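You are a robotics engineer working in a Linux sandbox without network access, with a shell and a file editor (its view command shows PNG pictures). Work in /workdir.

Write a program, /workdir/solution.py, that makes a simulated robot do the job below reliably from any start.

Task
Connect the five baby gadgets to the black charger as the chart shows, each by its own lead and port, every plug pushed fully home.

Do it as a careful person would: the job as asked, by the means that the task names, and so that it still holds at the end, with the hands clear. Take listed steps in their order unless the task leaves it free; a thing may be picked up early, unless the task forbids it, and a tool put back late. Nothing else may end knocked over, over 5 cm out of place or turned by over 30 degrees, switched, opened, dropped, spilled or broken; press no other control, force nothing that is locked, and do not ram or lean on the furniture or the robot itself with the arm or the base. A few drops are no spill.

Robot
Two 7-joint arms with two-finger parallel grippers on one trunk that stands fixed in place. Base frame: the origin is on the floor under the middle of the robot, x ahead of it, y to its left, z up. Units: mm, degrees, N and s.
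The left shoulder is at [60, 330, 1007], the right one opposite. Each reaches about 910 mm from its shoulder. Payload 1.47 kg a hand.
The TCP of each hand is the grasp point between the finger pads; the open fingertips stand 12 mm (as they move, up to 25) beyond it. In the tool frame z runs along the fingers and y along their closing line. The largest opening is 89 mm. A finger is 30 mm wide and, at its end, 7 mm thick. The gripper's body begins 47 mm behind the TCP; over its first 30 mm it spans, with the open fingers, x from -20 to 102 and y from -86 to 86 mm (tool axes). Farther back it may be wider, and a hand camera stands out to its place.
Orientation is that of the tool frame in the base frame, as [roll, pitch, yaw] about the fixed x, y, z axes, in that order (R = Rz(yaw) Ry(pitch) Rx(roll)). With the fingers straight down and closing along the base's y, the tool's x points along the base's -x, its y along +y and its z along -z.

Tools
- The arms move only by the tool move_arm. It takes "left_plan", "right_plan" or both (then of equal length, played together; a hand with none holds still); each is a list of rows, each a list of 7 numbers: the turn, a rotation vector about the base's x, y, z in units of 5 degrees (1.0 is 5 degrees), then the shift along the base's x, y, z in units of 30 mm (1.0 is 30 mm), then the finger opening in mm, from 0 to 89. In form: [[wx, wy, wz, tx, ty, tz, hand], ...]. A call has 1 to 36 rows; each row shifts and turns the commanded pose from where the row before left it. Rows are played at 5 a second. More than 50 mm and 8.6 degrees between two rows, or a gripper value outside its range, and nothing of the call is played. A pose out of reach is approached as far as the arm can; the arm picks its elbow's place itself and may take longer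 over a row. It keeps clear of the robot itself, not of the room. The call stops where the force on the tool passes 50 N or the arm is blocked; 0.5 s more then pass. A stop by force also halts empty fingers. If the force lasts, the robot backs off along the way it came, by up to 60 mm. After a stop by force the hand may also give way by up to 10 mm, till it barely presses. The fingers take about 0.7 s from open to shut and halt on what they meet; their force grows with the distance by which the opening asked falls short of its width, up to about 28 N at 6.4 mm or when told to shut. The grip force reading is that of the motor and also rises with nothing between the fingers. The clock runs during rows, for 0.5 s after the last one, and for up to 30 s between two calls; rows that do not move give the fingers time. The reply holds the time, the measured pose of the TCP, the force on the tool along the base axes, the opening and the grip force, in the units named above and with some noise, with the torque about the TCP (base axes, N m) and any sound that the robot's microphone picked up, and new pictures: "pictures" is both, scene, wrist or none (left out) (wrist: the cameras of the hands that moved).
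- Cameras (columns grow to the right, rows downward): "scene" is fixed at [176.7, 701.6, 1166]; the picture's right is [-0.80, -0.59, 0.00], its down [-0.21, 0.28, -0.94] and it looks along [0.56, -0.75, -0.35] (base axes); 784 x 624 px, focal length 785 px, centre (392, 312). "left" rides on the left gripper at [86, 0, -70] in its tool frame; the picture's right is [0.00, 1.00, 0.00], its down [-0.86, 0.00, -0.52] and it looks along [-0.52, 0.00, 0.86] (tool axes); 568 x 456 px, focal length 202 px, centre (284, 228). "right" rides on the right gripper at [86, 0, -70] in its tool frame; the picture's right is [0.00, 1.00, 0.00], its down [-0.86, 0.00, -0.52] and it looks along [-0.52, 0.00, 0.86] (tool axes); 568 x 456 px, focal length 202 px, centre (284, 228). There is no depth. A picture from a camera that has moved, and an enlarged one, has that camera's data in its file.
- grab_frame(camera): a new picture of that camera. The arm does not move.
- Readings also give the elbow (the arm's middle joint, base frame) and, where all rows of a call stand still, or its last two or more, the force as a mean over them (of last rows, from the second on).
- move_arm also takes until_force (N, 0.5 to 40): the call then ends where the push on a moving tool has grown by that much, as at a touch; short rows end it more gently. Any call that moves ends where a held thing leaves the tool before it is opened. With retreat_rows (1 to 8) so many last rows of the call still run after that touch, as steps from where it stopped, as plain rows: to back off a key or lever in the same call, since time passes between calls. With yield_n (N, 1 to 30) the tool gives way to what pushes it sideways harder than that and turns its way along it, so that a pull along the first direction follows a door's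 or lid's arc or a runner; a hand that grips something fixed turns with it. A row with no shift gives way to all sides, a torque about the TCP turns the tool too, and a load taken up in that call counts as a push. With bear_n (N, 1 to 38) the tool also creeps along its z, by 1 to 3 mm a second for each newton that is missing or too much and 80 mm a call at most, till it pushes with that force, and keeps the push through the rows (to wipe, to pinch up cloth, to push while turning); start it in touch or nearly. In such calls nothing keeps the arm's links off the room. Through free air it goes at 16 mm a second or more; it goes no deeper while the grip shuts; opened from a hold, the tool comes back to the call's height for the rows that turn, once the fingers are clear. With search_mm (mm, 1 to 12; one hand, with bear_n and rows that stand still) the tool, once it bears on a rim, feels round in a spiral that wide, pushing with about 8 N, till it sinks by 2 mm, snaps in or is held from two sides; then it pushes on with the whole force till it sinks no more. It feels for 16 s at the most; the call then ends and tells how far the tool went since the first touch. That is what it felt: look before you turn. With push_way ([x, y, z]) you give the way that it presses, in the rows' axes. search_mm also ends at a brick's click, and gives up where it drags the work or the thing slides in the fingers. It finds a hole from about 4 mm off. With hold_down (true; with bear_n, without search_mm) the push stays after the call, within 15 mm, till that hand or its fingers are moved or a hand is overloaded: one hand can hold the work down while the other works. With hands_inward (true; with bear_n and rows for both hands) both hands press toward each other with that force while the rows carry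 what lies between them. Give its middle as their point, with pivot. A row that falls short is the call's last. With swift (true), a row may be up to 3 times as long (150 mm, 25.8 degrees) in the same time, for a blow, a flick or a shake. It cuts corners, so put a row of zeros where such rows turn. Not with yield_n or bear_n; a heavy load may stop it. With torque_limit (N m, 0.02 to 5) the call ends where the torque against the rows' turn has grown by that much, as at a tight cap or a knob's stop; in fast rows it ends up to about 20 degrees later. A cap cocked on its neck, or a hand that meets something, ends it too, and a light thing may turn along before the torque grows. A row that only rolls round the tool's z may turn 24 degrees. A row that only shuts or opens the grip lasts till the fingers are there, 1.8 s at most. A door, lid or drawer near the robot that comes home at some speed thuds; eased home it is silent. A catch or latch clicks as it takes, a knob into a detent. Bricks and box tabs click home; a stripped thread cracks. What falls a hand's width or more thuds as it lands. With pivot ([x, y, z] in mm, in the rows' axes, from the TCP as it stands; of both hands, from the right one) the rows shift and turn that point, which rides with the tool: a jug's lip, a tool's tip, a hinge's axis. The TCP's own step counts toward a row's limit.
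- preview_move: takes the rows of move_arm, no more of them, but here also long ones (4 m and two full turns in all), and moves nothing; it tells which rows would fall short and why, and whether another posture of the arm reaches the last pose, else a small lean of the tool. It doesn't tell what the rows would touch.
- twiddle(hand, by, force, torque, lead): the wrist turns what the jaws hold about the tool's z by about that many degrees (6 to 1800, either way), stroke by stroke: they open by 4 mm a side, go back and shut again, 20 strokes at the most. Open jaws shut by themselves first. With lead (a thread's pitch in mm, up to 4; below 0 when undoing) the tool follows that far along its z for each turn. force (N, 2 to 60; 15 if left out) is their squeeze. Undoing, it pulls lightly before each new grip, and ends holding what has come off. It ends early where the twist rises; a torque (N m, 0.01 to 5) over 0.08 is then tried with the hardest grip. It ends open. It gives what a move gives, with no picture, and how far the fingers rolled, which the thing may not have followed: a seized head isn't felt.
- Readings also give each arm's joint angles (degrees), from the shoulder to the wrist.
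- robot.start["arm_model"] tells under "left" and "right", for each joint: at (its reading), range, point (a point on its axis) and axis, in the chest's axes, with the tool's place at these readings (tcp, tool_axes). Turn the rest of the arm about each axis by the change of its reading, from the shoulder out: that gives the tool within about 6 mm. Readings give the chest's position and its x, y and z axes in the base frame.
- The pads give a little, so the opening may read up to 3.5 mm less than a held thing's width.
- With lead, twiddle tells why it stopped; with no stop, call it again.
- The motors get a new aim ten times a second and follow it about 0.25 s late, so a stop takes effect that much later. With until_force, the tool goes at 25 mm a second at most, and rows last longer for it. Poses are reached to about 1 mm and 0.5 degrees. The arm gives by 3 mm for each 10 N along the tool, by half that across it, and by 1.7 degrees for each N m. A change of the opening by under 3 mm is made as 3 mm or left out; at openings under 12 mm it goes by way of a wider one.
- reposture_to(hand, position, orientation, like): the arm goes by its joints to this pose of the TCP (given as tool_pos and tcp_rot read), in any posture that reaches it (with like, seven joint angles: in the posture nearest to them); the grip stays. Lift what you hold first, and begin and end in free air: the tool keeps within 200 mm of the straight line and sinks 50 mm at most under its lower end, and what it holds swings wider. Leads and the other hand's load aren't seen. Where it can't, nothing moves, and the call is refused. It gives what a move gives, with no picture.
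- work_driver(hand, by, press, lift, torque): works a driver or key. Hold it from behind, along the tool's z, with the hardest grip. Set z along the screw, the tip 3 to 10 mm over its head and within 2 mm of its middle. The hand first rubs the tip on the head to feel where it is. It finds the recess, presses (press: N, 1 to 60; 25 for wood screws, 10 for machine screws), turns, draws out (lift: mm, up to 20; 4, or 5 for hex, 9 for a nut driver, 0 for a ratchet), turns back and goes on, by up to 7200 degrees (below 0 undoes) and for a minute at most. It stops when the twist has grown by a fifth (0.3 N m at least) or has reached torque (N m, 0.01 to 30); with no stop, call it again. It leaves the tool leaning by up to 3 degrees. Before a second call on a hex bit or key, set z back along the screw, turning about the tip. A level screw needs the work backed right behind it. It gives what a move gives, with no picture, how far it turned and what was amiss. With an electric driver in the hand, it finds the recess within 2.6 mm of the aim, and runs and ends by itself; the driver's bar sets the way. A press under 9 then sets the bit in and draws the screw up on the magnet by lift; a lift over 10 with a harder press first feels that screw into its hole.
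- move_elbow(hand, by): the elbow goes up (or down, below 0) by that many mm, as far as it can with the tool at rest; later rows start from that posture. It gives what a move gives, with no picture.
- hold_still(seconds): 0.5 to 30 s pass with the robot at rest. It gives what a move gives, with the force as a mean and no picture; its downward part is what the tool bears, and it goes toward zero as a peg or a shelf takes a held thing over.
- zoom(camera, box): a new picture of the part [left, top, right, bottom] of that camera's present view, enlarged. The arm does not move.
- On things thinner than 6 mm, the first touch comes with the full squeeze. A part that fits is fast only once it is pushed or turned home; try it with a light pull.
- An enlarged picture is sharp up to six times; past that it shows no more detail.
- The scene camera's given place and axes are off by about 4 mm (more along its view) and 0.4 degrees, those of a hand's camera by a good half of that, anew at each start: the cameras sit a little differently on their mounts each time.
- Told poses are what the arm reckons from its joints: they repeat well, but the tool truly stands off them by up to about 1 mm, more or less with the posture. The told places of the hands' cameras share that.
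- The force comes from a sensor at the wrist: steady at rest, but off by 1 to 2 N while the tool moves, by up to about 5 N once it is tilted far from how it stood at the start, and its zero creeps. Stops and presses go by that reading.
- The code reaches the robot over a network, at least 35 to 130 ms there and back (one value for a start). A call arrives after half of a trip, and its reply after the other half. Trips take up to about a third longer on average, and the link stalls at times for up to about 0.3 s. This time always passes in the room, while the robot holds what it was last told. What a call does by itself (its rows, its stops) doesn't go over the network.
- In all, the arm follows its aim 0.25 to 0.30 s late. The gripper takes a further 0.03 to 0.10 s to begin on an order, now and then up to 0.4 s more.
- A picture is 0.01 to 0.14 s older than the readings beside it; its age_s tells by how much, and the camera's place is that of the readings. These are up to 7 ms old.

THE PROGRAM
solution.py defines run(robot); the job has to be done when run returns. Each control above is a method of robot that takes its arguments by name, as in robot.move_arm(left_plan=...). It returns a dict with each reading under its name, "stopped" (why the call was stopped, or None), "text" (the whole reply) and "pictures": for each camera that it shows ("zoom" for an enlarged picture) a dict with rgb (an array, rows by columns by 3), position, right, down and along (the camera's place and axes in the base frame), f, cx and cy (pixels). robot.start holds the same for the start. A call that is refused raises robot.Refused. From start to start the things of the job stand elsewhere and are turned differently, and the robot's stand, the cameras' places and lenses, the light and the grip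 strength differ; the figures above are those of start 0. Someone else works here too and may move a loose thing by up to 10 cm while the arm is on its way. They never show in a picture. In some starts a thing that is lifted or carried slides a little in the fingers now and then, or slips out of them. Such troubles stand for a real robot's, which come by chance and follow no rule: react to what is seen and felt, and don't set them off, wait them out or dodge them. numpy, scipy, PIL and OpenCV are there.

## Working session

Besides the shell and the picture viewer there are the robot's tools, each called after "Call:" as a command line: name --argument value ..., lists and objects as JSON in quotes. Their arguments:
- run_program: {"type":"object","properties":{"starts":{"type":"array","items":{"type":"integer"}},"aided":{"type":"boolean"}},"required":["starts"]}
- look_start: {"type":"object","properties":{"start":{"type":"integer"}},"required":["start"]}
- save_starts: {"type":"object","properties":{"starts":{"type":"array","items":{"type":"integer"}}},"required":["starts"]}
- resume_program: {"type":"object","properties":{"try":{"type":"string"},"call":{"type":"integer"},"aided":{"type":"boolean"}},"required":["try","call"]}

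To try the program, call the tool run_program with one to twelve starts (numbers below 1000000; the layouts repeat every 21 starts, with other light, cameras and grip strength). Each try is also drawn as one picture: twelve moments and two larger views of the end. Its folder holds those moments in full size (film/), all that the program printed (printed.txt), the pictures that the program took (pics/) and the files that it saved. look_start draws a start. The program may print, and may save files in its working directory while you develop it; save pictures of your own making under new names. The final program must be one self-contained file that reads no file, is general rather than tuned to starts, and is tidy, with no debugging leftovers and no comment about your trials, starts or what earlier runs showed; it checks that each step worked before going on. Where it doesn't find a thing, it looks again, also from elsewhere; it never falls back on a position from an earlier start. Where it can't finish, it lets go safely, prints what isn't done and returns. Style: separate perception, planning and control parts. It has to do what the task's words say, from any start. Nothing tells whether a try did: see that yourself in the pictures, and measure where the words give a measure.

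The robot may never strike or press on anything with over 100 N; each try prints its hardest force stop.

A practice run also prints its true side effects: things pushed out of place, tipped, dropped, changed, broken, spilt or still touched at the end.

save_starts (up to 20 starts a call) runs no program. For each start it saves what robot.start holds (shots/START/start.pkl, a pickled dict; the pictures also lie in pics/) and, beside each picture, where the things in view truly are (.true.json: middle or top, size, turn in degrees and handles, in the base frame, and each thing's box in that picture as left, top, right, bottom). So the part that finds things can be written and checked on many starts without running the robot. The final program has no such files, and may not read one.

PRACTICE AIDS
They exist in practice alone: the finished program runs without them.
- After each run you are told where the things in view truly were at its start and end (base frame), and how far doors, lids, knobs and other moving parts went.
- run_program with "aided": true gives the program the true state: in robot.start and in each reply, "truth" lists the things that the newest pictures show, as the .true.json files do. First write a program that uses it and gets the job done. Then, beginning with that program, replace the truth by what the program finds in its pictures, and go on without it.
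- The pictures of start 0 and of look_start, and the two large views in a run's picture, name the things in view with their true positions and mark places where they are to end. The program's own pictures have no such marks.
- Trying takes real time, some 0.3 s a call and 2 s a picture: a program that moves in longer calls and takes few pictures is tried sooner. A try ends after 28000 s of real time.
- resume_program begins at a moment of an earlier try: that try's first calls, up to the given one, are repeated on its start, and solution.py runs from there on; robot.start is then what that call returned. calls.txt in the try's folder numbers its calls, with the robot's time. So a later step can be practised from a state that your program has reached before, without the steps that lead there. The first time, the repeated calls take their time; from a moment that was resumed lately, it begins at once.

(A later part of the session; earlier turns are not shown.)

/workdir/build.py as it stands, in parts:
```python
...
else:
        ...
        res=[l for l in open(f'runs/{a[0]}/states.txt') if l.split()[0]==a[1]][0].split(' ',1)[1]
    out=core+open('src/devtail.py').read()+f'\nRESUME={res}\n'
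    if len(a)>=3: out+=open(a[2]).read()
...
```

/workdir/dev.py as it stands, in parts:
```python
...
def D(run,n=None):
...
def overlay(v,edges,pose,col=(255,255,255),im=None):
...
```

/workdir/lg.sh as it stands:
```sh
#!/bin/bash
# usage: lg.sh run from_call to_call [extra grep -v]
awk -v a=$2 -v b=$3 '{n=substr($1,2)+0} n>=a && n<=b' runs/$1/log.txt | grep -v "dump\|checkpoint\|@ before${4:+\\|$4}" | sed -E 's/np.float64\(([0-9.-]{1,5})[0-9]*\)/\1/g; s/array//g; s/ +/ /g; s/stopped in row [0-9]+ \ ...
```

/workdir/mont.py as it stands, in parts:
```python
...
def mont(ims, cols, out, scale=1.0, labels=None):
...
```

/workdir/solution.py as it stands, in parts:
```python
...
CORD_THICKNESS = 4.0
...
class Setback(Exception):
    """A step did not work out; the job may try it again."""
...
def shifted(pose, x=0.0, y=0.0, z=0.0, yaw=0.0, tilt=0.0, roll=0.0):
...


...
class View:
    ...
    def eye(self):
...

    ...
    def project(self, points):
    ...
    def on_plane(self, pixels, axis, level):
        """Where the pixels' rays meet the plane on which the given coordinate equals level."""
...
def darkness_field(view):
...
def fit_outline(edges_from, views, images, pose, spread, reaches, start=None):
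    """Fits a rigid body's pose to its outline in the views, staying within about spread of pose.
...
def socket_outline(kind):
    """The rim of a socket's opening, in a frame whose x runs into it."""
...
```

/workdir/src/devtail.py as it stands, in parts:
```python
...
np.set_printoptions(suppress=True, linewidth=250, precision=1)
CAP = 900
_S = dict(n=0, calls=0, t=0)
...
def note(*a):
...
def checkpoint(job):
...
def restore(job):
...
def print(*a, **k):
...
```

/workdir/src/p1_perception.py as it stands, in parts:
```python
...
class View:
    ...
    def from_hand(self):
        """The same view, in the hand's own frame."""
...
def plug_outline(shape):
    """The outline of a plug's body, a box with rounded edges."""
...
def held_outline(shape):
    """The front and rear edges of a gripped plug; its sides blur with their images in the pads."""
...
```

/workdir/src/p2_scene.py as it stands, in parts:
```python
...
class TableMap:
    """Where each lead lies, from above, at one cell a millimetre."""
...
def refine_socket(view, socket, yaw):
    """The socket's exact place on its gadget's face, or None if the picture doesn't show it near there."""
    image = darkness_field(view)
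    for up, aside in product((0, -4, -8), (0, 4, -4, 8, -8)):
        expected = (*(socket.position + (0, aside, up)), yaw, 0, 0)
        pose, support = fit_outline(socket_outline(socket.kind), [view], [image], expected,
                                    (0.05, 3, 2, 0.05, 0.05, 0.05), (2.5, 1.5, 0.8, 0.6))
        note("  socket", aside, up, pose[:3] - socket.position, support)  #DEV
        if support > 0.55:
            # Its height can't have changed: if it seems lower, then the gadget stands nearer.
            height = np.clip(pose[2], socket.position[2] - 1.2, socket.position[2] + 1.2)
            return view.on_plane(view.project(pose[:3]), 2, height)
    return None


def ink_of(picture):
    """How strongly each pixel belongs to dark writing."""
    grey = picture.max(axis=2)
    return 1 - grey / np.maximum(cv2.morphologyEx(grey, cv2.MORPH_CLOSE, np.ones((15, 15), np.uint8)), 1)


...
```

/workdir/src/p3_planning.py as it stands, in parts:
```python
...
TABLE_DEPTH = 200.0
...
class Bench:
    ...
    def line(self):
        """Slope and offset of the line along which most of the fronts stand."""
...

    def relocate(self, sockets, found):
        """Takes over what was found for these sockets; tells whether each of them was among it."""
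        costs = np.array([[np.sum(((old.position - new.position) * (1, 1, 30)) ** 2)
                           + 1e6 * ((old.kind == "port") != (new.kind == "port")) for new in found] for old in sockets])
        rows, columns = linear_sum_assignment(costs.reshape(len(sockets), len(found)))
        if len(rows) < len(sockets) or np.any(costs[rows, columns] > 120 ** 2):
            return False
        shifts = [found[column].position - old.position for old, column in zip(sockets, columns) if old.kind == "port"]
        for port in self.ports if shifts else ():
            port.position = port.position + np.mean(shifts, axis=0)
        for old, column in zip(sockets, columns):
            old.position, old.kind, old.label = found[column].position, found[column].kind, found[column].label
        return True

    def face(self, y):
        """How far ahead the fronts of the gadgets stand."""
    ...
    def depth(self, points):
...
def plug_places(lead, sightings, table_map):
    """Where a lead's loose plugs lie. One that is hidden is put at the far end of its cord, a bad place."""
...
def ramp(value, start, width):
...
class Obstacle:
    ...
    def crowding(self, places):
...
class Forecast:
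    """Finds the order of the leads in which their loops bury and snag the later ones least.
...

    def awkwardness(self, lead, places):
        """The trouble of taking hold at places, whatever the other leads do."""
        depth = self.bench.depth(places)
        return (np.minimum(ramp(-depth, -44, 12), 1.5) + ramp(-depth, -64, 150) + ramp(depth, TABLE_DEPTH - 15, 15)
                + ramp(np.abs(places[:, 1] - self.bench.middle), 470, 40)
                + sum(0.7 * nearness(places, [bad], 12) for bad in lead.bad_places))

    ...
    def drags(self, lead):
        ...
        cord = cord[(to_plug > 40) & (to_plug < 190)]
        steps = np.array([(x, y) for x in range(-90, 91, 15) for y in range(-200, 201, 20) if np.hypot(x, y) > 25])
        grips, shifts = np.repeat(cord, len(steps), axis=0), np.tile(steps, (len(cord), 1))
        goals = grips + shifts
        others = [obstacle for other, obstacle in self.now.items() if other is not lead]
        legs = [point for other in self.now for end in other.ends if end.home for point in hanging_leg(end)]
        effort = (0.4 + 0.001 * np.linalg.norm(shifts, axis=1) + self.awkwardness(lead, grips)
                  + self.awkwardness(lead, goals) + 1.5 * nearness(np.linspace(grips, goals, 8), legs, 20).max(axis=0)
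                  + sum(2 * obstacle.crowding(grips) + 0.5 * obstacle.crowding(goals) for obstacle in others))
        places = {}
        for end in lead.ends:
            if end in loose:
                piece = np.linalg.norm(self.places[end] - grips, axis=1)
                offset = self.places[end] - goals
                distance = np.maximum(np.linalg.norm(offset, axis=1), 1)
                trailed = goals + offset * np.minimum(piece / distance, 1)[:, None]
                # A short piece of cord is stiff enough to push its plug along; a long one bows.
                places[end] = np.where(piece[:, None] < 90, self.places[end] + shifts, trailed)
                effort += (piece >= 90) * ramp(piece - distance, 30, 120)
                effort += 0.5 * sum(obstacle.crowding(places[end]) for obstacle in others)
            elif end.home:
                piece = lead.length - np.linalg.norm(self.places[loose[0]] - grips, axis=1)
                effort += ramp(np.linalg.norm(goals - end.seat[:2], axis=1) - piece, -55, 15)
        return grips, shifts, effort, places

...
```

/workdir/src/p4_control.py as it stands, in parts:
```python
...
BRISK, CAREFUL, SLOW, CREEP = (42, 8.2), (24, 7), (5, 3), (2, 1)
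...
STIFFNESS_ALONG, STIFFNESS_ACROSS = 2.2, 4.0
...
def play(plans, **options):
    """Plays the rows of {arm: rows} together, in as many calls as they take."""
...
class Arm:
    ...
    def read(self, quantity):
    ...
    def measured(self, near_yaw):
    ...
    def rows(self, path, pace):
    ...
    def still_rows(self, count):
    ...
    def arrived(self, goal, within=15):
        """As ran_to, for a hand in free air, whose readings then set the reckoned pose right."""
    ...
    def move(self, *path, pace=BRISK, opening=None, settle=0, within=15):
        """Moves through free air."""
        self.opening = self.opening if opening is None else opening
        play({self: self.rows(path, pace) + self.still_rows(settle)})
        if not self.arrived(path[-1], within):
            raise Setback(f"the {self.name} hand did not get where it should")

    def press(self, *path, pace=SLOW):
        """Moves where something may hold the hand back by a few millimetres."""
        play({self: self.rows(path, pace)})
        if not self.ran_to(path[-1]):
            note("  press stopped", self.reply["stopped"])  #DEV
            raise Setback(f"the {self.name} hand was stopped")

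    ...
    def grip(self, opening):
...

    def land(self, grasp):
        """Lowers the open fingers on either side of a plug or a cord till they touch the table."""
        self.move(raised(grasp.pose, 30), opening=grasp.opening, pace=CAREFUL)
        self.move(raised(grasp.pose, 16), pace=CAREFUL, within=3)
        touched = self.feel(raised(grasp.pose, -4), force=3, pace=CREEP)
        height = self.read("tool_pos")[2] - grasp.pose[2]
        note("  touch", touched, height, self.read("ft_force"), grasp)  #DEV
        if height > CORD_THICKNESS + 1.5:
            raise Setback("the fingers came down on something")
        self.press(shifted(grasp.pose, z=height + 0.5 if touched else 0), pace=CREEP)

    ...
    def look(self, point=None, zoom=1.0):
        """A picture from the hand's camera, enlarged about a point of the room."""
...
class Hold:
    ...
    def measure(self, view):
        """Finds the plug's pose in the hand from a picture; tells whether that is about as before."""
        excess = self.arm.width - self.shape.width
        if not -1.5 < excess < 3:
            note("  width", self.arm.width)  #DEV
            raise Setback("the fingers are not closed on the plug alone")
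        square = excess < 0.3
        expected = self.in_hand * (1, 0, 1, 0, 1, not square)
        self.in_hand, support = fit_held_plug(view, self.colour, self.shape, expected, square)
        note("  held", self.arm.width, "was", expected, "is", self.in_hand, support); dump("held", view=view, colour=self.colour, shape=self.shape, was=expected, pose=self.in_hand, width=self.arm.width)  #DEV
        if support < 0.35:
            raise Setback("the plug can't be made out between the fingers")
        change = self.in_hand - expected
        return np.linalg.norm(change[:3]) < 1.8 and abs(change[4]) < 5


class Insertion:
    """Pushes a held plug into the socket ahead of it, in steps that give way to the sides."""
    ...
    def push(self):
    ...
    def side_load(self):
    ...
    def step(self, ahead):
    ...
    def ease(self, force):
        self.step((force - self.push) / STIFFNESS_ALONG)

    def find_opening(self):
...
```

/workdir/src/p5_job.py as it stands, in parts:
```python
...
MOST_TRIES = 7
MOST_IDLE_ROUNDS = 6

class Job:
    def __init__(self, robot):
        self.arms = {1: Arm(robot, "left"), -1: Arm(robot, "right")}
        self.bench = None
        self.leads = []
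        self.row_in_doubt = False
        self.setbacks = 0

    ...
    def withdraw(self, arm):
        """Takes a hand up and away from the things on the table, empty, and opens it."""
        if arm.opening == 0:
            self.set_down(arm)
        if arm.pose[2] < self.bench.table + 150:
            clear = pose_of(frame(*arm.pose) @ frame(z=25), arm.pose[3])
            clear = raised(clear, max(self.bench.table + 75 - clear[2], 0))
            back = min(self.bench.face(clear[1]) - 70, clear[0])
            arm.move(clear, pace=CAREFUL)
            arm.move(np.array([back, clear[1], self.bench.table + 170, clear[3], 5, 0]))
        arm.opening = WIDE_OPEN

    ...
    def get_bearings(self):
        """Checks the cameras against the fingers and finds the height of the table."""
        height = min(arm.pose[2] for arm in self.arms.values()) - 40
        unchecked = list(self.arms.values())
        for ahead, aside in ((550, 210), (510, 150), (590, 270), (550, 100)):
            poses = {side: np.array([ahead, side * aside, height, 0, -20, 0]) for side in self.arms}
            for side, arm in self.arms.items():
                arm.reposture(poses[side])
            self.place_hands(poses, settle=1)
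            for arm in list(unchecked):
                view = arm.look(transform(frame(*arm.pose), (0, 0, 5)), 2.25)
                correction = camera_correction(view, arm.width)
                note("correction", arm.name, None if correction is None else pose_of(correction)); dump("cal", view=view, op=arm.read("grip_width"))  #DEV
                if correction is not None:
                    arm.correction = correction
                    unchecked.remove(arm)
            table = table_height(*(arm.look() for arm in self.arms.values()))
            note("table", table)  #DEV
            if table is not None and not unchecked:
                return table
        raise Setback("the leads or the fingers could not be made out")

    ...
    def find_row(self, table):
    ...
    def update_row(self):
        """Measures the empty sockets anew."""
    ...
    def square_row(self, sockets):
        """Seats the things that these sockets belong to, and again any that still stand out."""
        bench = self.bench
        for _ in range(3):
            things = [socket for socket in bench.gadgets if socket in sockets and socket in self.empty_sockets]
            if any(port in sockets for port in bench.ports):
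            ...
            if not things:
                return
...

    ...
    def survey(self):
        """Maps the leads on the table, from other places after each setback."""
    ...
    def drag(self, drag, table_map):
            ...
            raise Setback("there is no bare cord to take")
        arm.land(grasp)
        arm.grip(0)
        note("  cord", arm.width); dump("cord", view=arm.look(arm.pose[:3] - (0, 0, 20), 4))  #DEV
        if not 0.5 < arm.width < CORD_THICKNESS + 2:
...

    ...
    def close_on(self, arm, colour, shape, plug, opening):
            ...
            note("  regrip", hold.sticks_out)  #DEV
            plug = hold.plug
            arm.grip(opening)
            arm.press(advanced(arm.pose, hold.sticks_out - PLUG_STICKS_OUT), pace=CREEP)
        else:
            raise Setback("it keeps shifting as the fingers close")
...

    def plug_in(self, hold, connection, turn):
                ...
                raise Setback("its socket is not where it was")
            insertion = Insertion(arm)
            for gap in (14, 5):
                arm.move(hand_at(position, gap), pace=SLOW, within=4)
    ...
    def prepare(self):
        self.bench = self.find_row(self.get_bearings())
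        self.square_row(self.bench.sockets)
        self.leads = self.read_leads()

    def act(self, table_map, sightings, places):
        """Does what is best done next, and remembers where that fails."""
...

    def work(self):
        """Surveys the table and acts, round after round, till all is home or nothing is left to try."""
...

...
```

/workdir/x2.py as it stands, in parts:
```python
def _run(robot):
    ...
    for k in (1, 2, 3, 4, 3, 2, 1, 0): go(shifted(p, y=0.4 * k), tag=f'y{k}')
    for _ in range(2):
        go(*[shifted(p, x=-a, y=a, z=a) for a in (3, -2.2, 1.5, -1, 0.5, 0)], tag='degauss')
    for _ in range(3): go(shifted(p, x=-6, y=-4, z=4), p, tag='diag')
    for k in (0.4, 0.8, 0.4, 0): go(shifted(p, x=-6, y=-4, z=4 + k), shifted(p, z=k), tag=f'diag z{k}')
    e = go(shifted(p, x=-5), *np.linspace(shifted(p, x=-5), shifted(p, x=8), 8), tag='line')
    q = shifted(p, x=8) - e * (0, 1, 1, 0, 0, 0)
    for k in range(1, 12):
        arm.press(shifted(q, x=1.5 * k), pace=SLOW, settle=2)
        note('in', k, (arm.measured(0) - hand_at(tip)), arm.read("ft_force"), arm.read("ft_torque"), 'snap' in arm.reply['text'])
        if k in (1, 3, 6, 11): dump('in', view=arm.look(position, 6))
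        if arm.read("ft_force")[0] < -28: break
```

```bash
cd /workdir && cat > t.py <<'EOF'
exec(open('dev.py').read())
ims=[]
for n in (44,45,52):
    d=D('014_start5',n); v=d['view'].from_hand(); ims.append(overlay(v,held_outline(d['shape']),d['pose']))
d=D('014_start5',51); ims.append(overlay(d['views'][-1],plug_outline(d['shape']),d['plug']))
mont(ims,4,'v/a.png',0.7,['44','45','52','51'])
EOF
python t.py; ls runs/014_start5 | grep -c roll; ./lg.sh 014_start5 60 200 "fits\|better\|touch\|cord " | cut -c1-260 | head -24
```

```text
0
[63 77s] survey ly[644, 34, -76]20 sy[552, 310, 104]15 lb[577, -60, -95]17 sb[615, 362, 87]14 lg[597, 263, 86]12 sg[579, -159, -98]12 lr[639, -18, 67]18 sr[581, -305, -96]14 lp[526, 127, 89]17 sp[509, -316, -93]14
[63 77s] order y:l0.3/s0.1 b:l1.0/s0.4 r:l1.2/s0.8 g:l4.6/s3.1 p:l0.2/s0.1
[64 77s] pick Drag green right [583.5 -111.1] [45 -180] [584.5 -116.5 764.2 -272.6 0. 0. ]
[85 114s] survey ly[640, 28, -59]23 sy[553, 304, 102]14 lb[595, -58, -107]17 sb[614, 360, 89]14 lg[620, 78, 90]12 sg[614, -341, -93]12 lr[640, -18, 71]18 sr[580, -305, -96]14 lp[526, 126, 88]17 sp[509, -316, -93]14
[85 114s] order y:l0.6/s1.4 b:l0.9/s0.1 r:l0.3/s0.9 g:l0.3/s0.6 p:l0.2/s0.1
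[86 114s] pick Drag yellow left [565.5 216.9] [-60 100] [567.6 222.7 764.2 274.1 0. 0. ]
[104 157s] reposture left [-1. 2.9 6.5 105.6 0.3 76.4 -174.6] 157.2
[109 159s] survey ly[585, 127, -67]19 sy[495, 406, 98]15 lb[581, -56, -80]17 sb[615, 360, 87]14 lg[568, 174, 91]12 sg[612, -245, -87]12 lr[640, -18, 72]17 sr[580, -305, -96]14 lp[527, 126, 88]17 sp[508, -316, -94]14
[109 159s] order y:l0.7/s1.6 b:l1.0/s0.4 r:l0.3/s0.8 g:l3.2/s1.4 p:l0.2/s0.1
[110 159s] pick Drag blue left [610.5 304.9] [-75 140] [611.9 310.1 764.2 264.3 0. 0. ]
[130 195s] survey ly[583, 128, -61]19 sy[495, 406, 99]15 lb[555, 82, -109]18 sb[541, 501, 88]13 lg[613, -245, -87]12 sg[567, 175, 89]12 lr[640, -18, 72]18 sr[580, -305, -96]14 lp[527, 127, 89]17 sp[509, -316, -92]14
[130 195s] order r:l0.3/s0.8 g:l2.6/s2.6 y:l0.4/s1.4 b:l0.1/s0.3 p:l0.2/s0.1
[131 195s] pick Drag green right [606.5 -195.1] [-75 -140] [608.9 -200.6 764.2 -261.9 0. 0. ]
[151 225s] survey ly[578, -4, -60]21 sy[516, 278, 103]15 lb[544, -15, -115]20 sb[557, 396, 97]13 lg[564, 39, -133]16 sg[537, -385, -86]14 lr[640, -18, 71]18 sr[580, -305, -95]14 lp[527, 127, 88]17 sp[509, -315, -93]14
[151 225s] order y:l1.2/s1.4 b:l1.0/s1.2 r:l0.3/s0.8 g:l0.4/s0.9 p:l0.2/s0.1
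[152 225s] pick Drag yellow left [530.5 192.9] [-15 100] [532.4 198.5 764.2 271.7 0. 0. ]
[172 253s] survey ly[562, 90, -88]18 sy[508, 381, 97]14 lb[536, -11, -95]18 sb[556, 405, 101]13 lg[537, 96, 90]17 sg[540, -326, -93]14 lr[640, -18, 71]18 sr[580, -305, -96]14 lp[522, 131, 88]18 sp[509, -313, -94]14
[172 253s] order b:l1.0/s0.7 y:l1.0/s1.1 r:l0.4/s0.8 g:l0.4/s1.2 p:l0.2/s0.1
[173 253s] pick Drag green right [544.5 -223.1] [75 -200] [544. -229.2 764.2 -269.3 0. 0. ]
[193 286s] survey ly[562, 92, -74]18 sy[508, 381, 98]14 lb[545, -52, -95]17 sb[557, 370, 88]14 lg[572, -107, 99]17 sg[603, -517, -100]15 lr[640, -18, 71]17 sr[580, -305, -96]14 lp[522, 131, 89]18 sp[509, -313, -93]14
[193 286s] order b:l0.8/s0.2 y:l0.0/s0.1 r:l0.6/s0.8 g:l0.3/s2.7 p:l0.2/s0.1
[194 286s] pick small blue plug left 0.0
```

View /workdir/v/a.png

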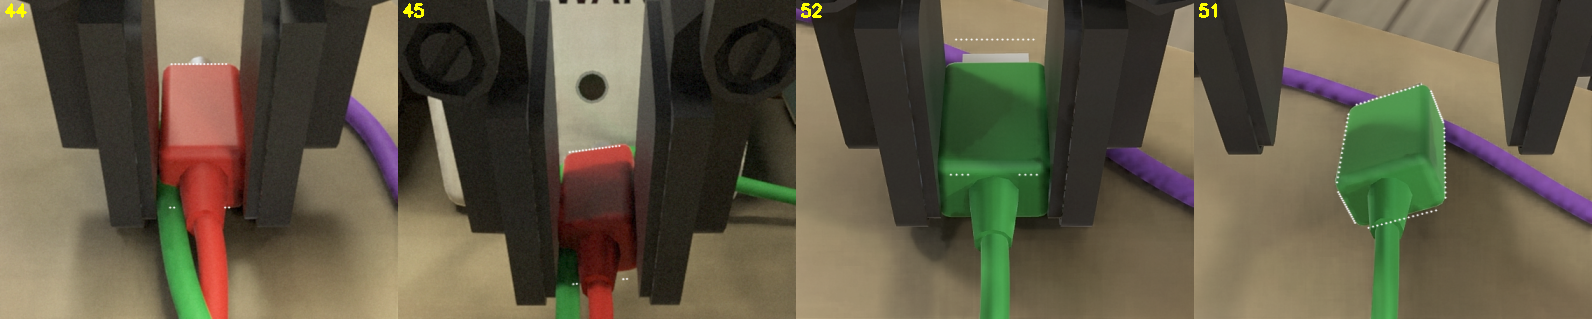

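```bash
cd /workdir && grep -h " held " runs/014_*/log.txt | awk '{print $NF}' | sort -n | head -20 | tr '\n' ' '; cat > ed.py <<'EOF'
def edit(p,*pairs):
    s=open('src/'+p).read()
    for a,b in zip(pairs[::2],pairs[1::2]):
        assert s.count(a)==1,(p,s.count(a),a[:70]); s=s.replace(a,b)
    open('src/'+p,'w').write(s)
def between(p,a,b,new):
    s=open('src/'+p).read(); i=s.index(a); j=s.index(b,i) if b else len(s)
    open('src/'+p,'w').write(s[:i]+new+s[j:])
EOF
python - <<'EOF'
from ed import *
between('p4_control.py','''        play({self: self.rows(path, pace) + self.still_rows(settle)})''','''    def press(''','''        for _ in range(2):
            play({self: self.rows(path, pace) + self.still_rows(settle)})
            if self.arrived(path[-1], within):
                return
            # The robot also stops when empty fingers part from a thing that both of them touched.
            if "held thing" not in str(self.reply["stopped"]):
                break
        raise Setback(f"the {self.name} hand did not get where it should")

''')
edit('p4_control.py','''    def land(self, grasp):''','''    def close(self, width):
        """Shuts the fingers on a thing of that width; a leaning hand sinks so that they stay low."""
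        lower = shifted(self.pose, z=-(self.opening - width) / 2 * abs(np.sin(np.radians(self.pose[5]))))
        self.opening = 0
        self.press(self.pose, lower, lower)

    def land(self, grasp):''',
'''        self.step((force - self.push) / STIFFNESS_ALONG)
''','''        """Takes the strain out of the arm, but for that push."""
        self.arm.press(shifted(self.arm.measured(self.arm.pose[3]), x=force / STIFFNESS_ALONG))
        self.trace.append(f"e{self.progress % 100:.1f}/{self.push:.0f}/{self.side_load[0]:.0f},{self.side_load[1]:.0f}")  #DEV
''',
'''        return np.linalg.norm(change[:3]) < 1.8 and abs(change[4]) < 5''','''        return np.linalg.norm(change[:3]) < 1.8 and abs(change[4]) < 5 and (support > 0.75 or abs(change[5]) < 5)''')
between('p2_scene.py','''    image = darkness_field(view)
    for up, aside''','def ink_of','''    image = darkness_field(view)
    fits = []
    for up, aside in product((0, -4, -8), (0, 4, -4, 8, -8, 12, -12)):
        expected = (*(socket.position + (0, aside, up)), yaw, 0, 0)
        fits.append(fit_outline(socket_outline(socket.kind), [view], [image], expected,
                                (0.05, 3, 2, 0.05, 0.05, 0.05), (2.5, 1.5, 0.8, 0.6)))
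        if fits[-1][1] > 0.85:
            break
    pose, support = max(fits, key=lambda fit: fit[1])
    note("  socket", len(fits), pose[:3] - socket.position, support)  #DEV
    # Its height can't have changed: if it seems lower, then the gadget stands nearer.
    height = np.clip(pose[2], socket.position[2] - 1.5, socket.position[2] + 1.5)
    return view.on_plane(view.project(pose[:3]), 2, height) if support > 0.6 else None


''')
edit('p3_planning.py','''    def relocate(self, sockets, found):''','''    def slide(self, socket, y):
        """Takes over that a socket has moved along the row, and with a port the whole charger."""
        shift = (0, y - socket.position[1], 0)
        for moved in self.ports if socket.kind == "port" else [socket]:
            moved.position = moved.position + shift

    def relocate(self, sockets, found):''',
'''                  + sum(2 * obstacle.crowding(grips)''','''                  + ramp(-self.bench.depth(grips), -56, 12)
                  + sum(2 * obstacle.crowding(grips)''')
edit('p5_job.py','''            arm.move(clear, pace=CAREFUL)
''','''            arm.move(clear, pace=CAREFUL, within=40)
''',
'''            arm.move(np.array([back, clear[1], self.bench.table + 170, clear[3], 5, 0]))''','''            arm.move(np.array([back, clear[1], self.bench.table + 170, clear[3], 5, 0]), within=np.inf)''',
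'''        arm.land(grasp)
        arm.grip(0)
''','''        arm.land(grasp)
        arm.close(CORD_THICKNESS)
''',
'''            arm.grip(0)
            view = arm.look(''','''            arm.close(shape.width)
            view = arm.look(''',
'''            plug = hold.plug
            arm.grip(opening)
''','''            plug = hold.plug
            arm.press(shifted(arm.pose, z=height - arm.pose[2]), pace=CREEP)
            arm.grip(opening)
''',
'''        for _ in range(3):
            arm.close(shape.width)''','''        height = arm.pose[2]
        for _ in range(3):
            arm.close(shape.width)''',
'''            insertion = Insertion(arm)
''','''            bench.slide(socket, position[1])
            insertion = Insertion(arm)
''',
'''        self.bench = None
''','''        self.table = None
        self.bench = None
''',
'''        height = min(arm.pose[2] for arm in self.arms.values()) - 40
''','''        height = min(arm.robot.start[f"{arm.name}_tool_pos"][2] for arm in self.arms.values()) - 40
''',
'''            for arm in list(unchecked):
''','''            for arm in list(unchecked):
                arm.correction = np.eye(4)
''',
'''        self.bench = self.find_row(self.get_bearings())
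''','''        self.table = self.table or self.get_bearings()
        self.bench = self.bench or self.find_row(self.table)
''')
between('p5_job.py','    def work(self):',None,'''    def clear_hands(self):
        for arm in self.arms.values() if self.bench else ():
            self.withdraw(arm)

    def round(self):
        """Surveys the table and does one thing; tells whether there was anything left to try."""
        self.clear_hands()
        if not self.leads:
            self.prepare()
        checkpoint(self)  #DEV
        if self.row_in_doubt:
            self.row_in_doubt = False
            self.update_row()
            self.square_row(self.bench.standing_out)
        table_map = self.survey()
        sightings = {end: seen for lead in self.leads for end, seen in match_plugs(lead, table_map).items()}
        note("survey", *[f"{c.size[0]}{c.colour[0]}{s.pose[[0, 1, 3]].round().astype(int).tolist()}{s.breadth:.0f}" for c, s in sightings.items()])  #DEV
        if all(end.home or end.tries >= MOST_TRIES for end in self.connections):
            return False
        places = {end: place for lead in self.leads for end, place in plug_places(lead, sightings, table_map).items()
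                  if end.tries < MOST_TRIES}
        if not places:
            raise Setback("the loose leads are not to be seen")
        self.act(table_map, sightings, places)
        return True

    def work(self):
        for _ in range(MOST_BROKEN_ROUNDS):
            try:
                while self.round():
                    pass
                return
            except Setback as setback:
                self.setbacks += 1
                print(setback)

    def finish(self):
        """Leaves the hands empty and clear, and tells what isn't done."""
        try:
            self.clear_hands()
        except Setback as setback:
            print(setback)
        undone = [str(end) for end in self.connections if not (end.home and end.snapped)] if self.leads else ["all plugs"]
        print("Not pushed home: " + ", ".join(undone) if undone else "All ten plugs are home.")


def run(robot):
    job = Job(robot)
    restore(job)  #DEV
    job.work()
    job.finish()
''')
edit('p5_job.py','MOST_IDLE_ROUNDS = 6','MOST_BROKEN_ROUNDS = 8')
edit('devtail.py',"CAP = 900","CAP = 1000")
EOF
cat > x3.py <<'EOF'
_match = match_plugs
_ON = []
def match_plugs(lead, table_map):
    m = _match(lead, table_map)
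    if len(m) == 2 and max(s.breadth for s in m.values()) < 13.2 and not lead.bad_places and not any(e.tries for e in lead.ends): _ON[:] = [min(m, key=lambda e: m[e].pose[1])]
    return m
_next = Forecast.next_action
Forecast.next_action = lambda self: _ON.pop() if _ON else _next(self)
EOF
python build.py && cat x3.py >> solution.py && cat > t.py <<'EOF'
exec(open('dev.py').read())
ims=[]
for r in ('014_start5','014_start0','014_start12'):
    d=D(sorted(glob.glob(f'runs/{r}/d*_survey.pkl'))[6]); b=d['bench']; face=b.face(b.middle)
    m=TableMap(d['views'],b.table,(face-260,b.middle-750),(face+25,b.middle+750))
    im=np.clip(m.rgb[::-1,::-1,::-1],0,255).astype(np.uint8).copy()
    for y in (-560,-470,470,560): cv2.line(im,(750-y,0),(750-y,20),(255,255,255),2)
    ims.append(im)
mont(ims,1,'v/a.png',0.8,['5','0','12'])
EOF
python t.py
```

```text
-134.3] one 0.32 0.65 0.67 0.68 0.86 0.89 0.89 0.92 0.93 0.94 0.94 0.94 0.94 0.94 0.95 0.95 0.95 0.95 1923 lines
```

View /workdir/v/a.png

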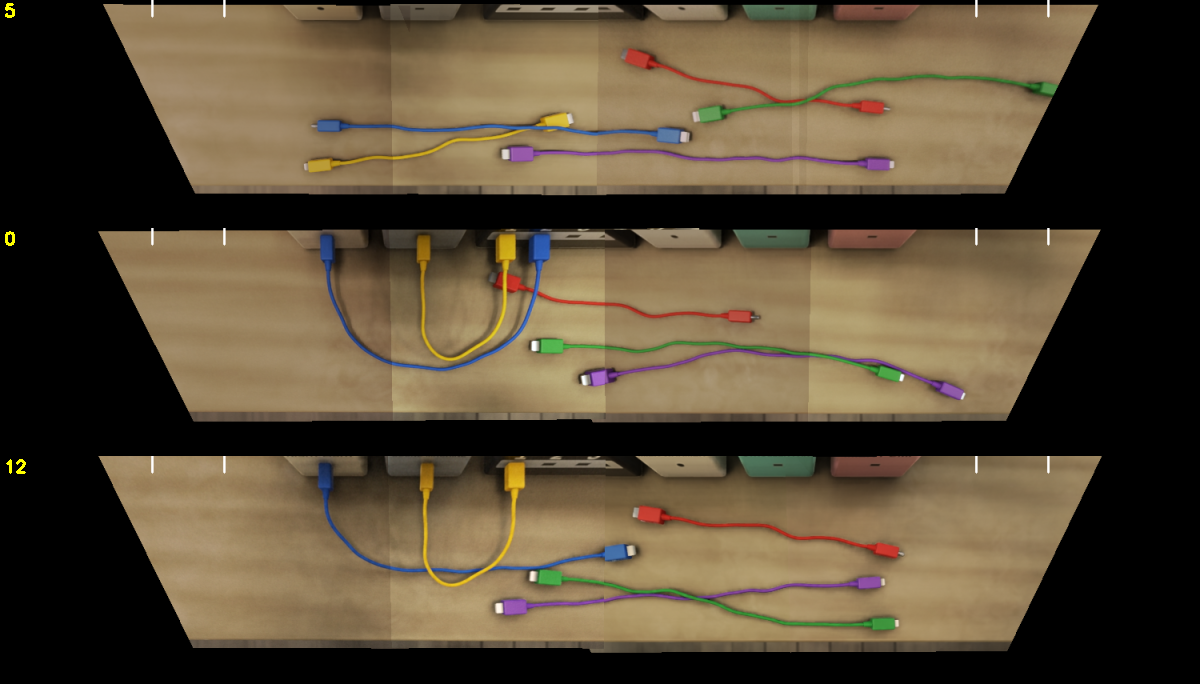

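```bash
cd /workdir && python - <<'EOF'
from ed import *
edit('p3_planning.py','''        depth = self.bench.depth(places)
        return (np.minimum(ramp(-depth, -44, 12), 1.5) + ramp(-depth, -64, 150) + ramp(depth, TABLE_DEPTH - 15, 15)
                + ramp(np.abs(places[:, 1] - self.bench.middle), 470, 40)
''','''        depth = self.bench.depth(places)
        return (np.minimum(ramp(-depth, -44, 12), 1.5) + ramp(-depth, -64, 150) + self.remoteness(places)
''',
'''    def awkwardness(self, lead, places):''','''    def remoteness(self, places):
        """The trouble of places at the table's edge or too far aside for the cameras."""
        return (ramp(self.bench.depth(places), TABLE_DEPTH - 15, 15)
                + ramp(np.abs(places[:, 1] - self.bench.middle), 470, 40))

    def awkwardness(self, lead, places):''',
'''                effort += (piece >= 90) * ramp(piece - distance, 30, 120)
''','''                effort += (piece >= 90) * ramp(piece - distance, 30, 120) + self.remoteness(places[end])
''')
EOF
python build.py && cat x3.py >> solution.py
```

```text
1927 lines
```

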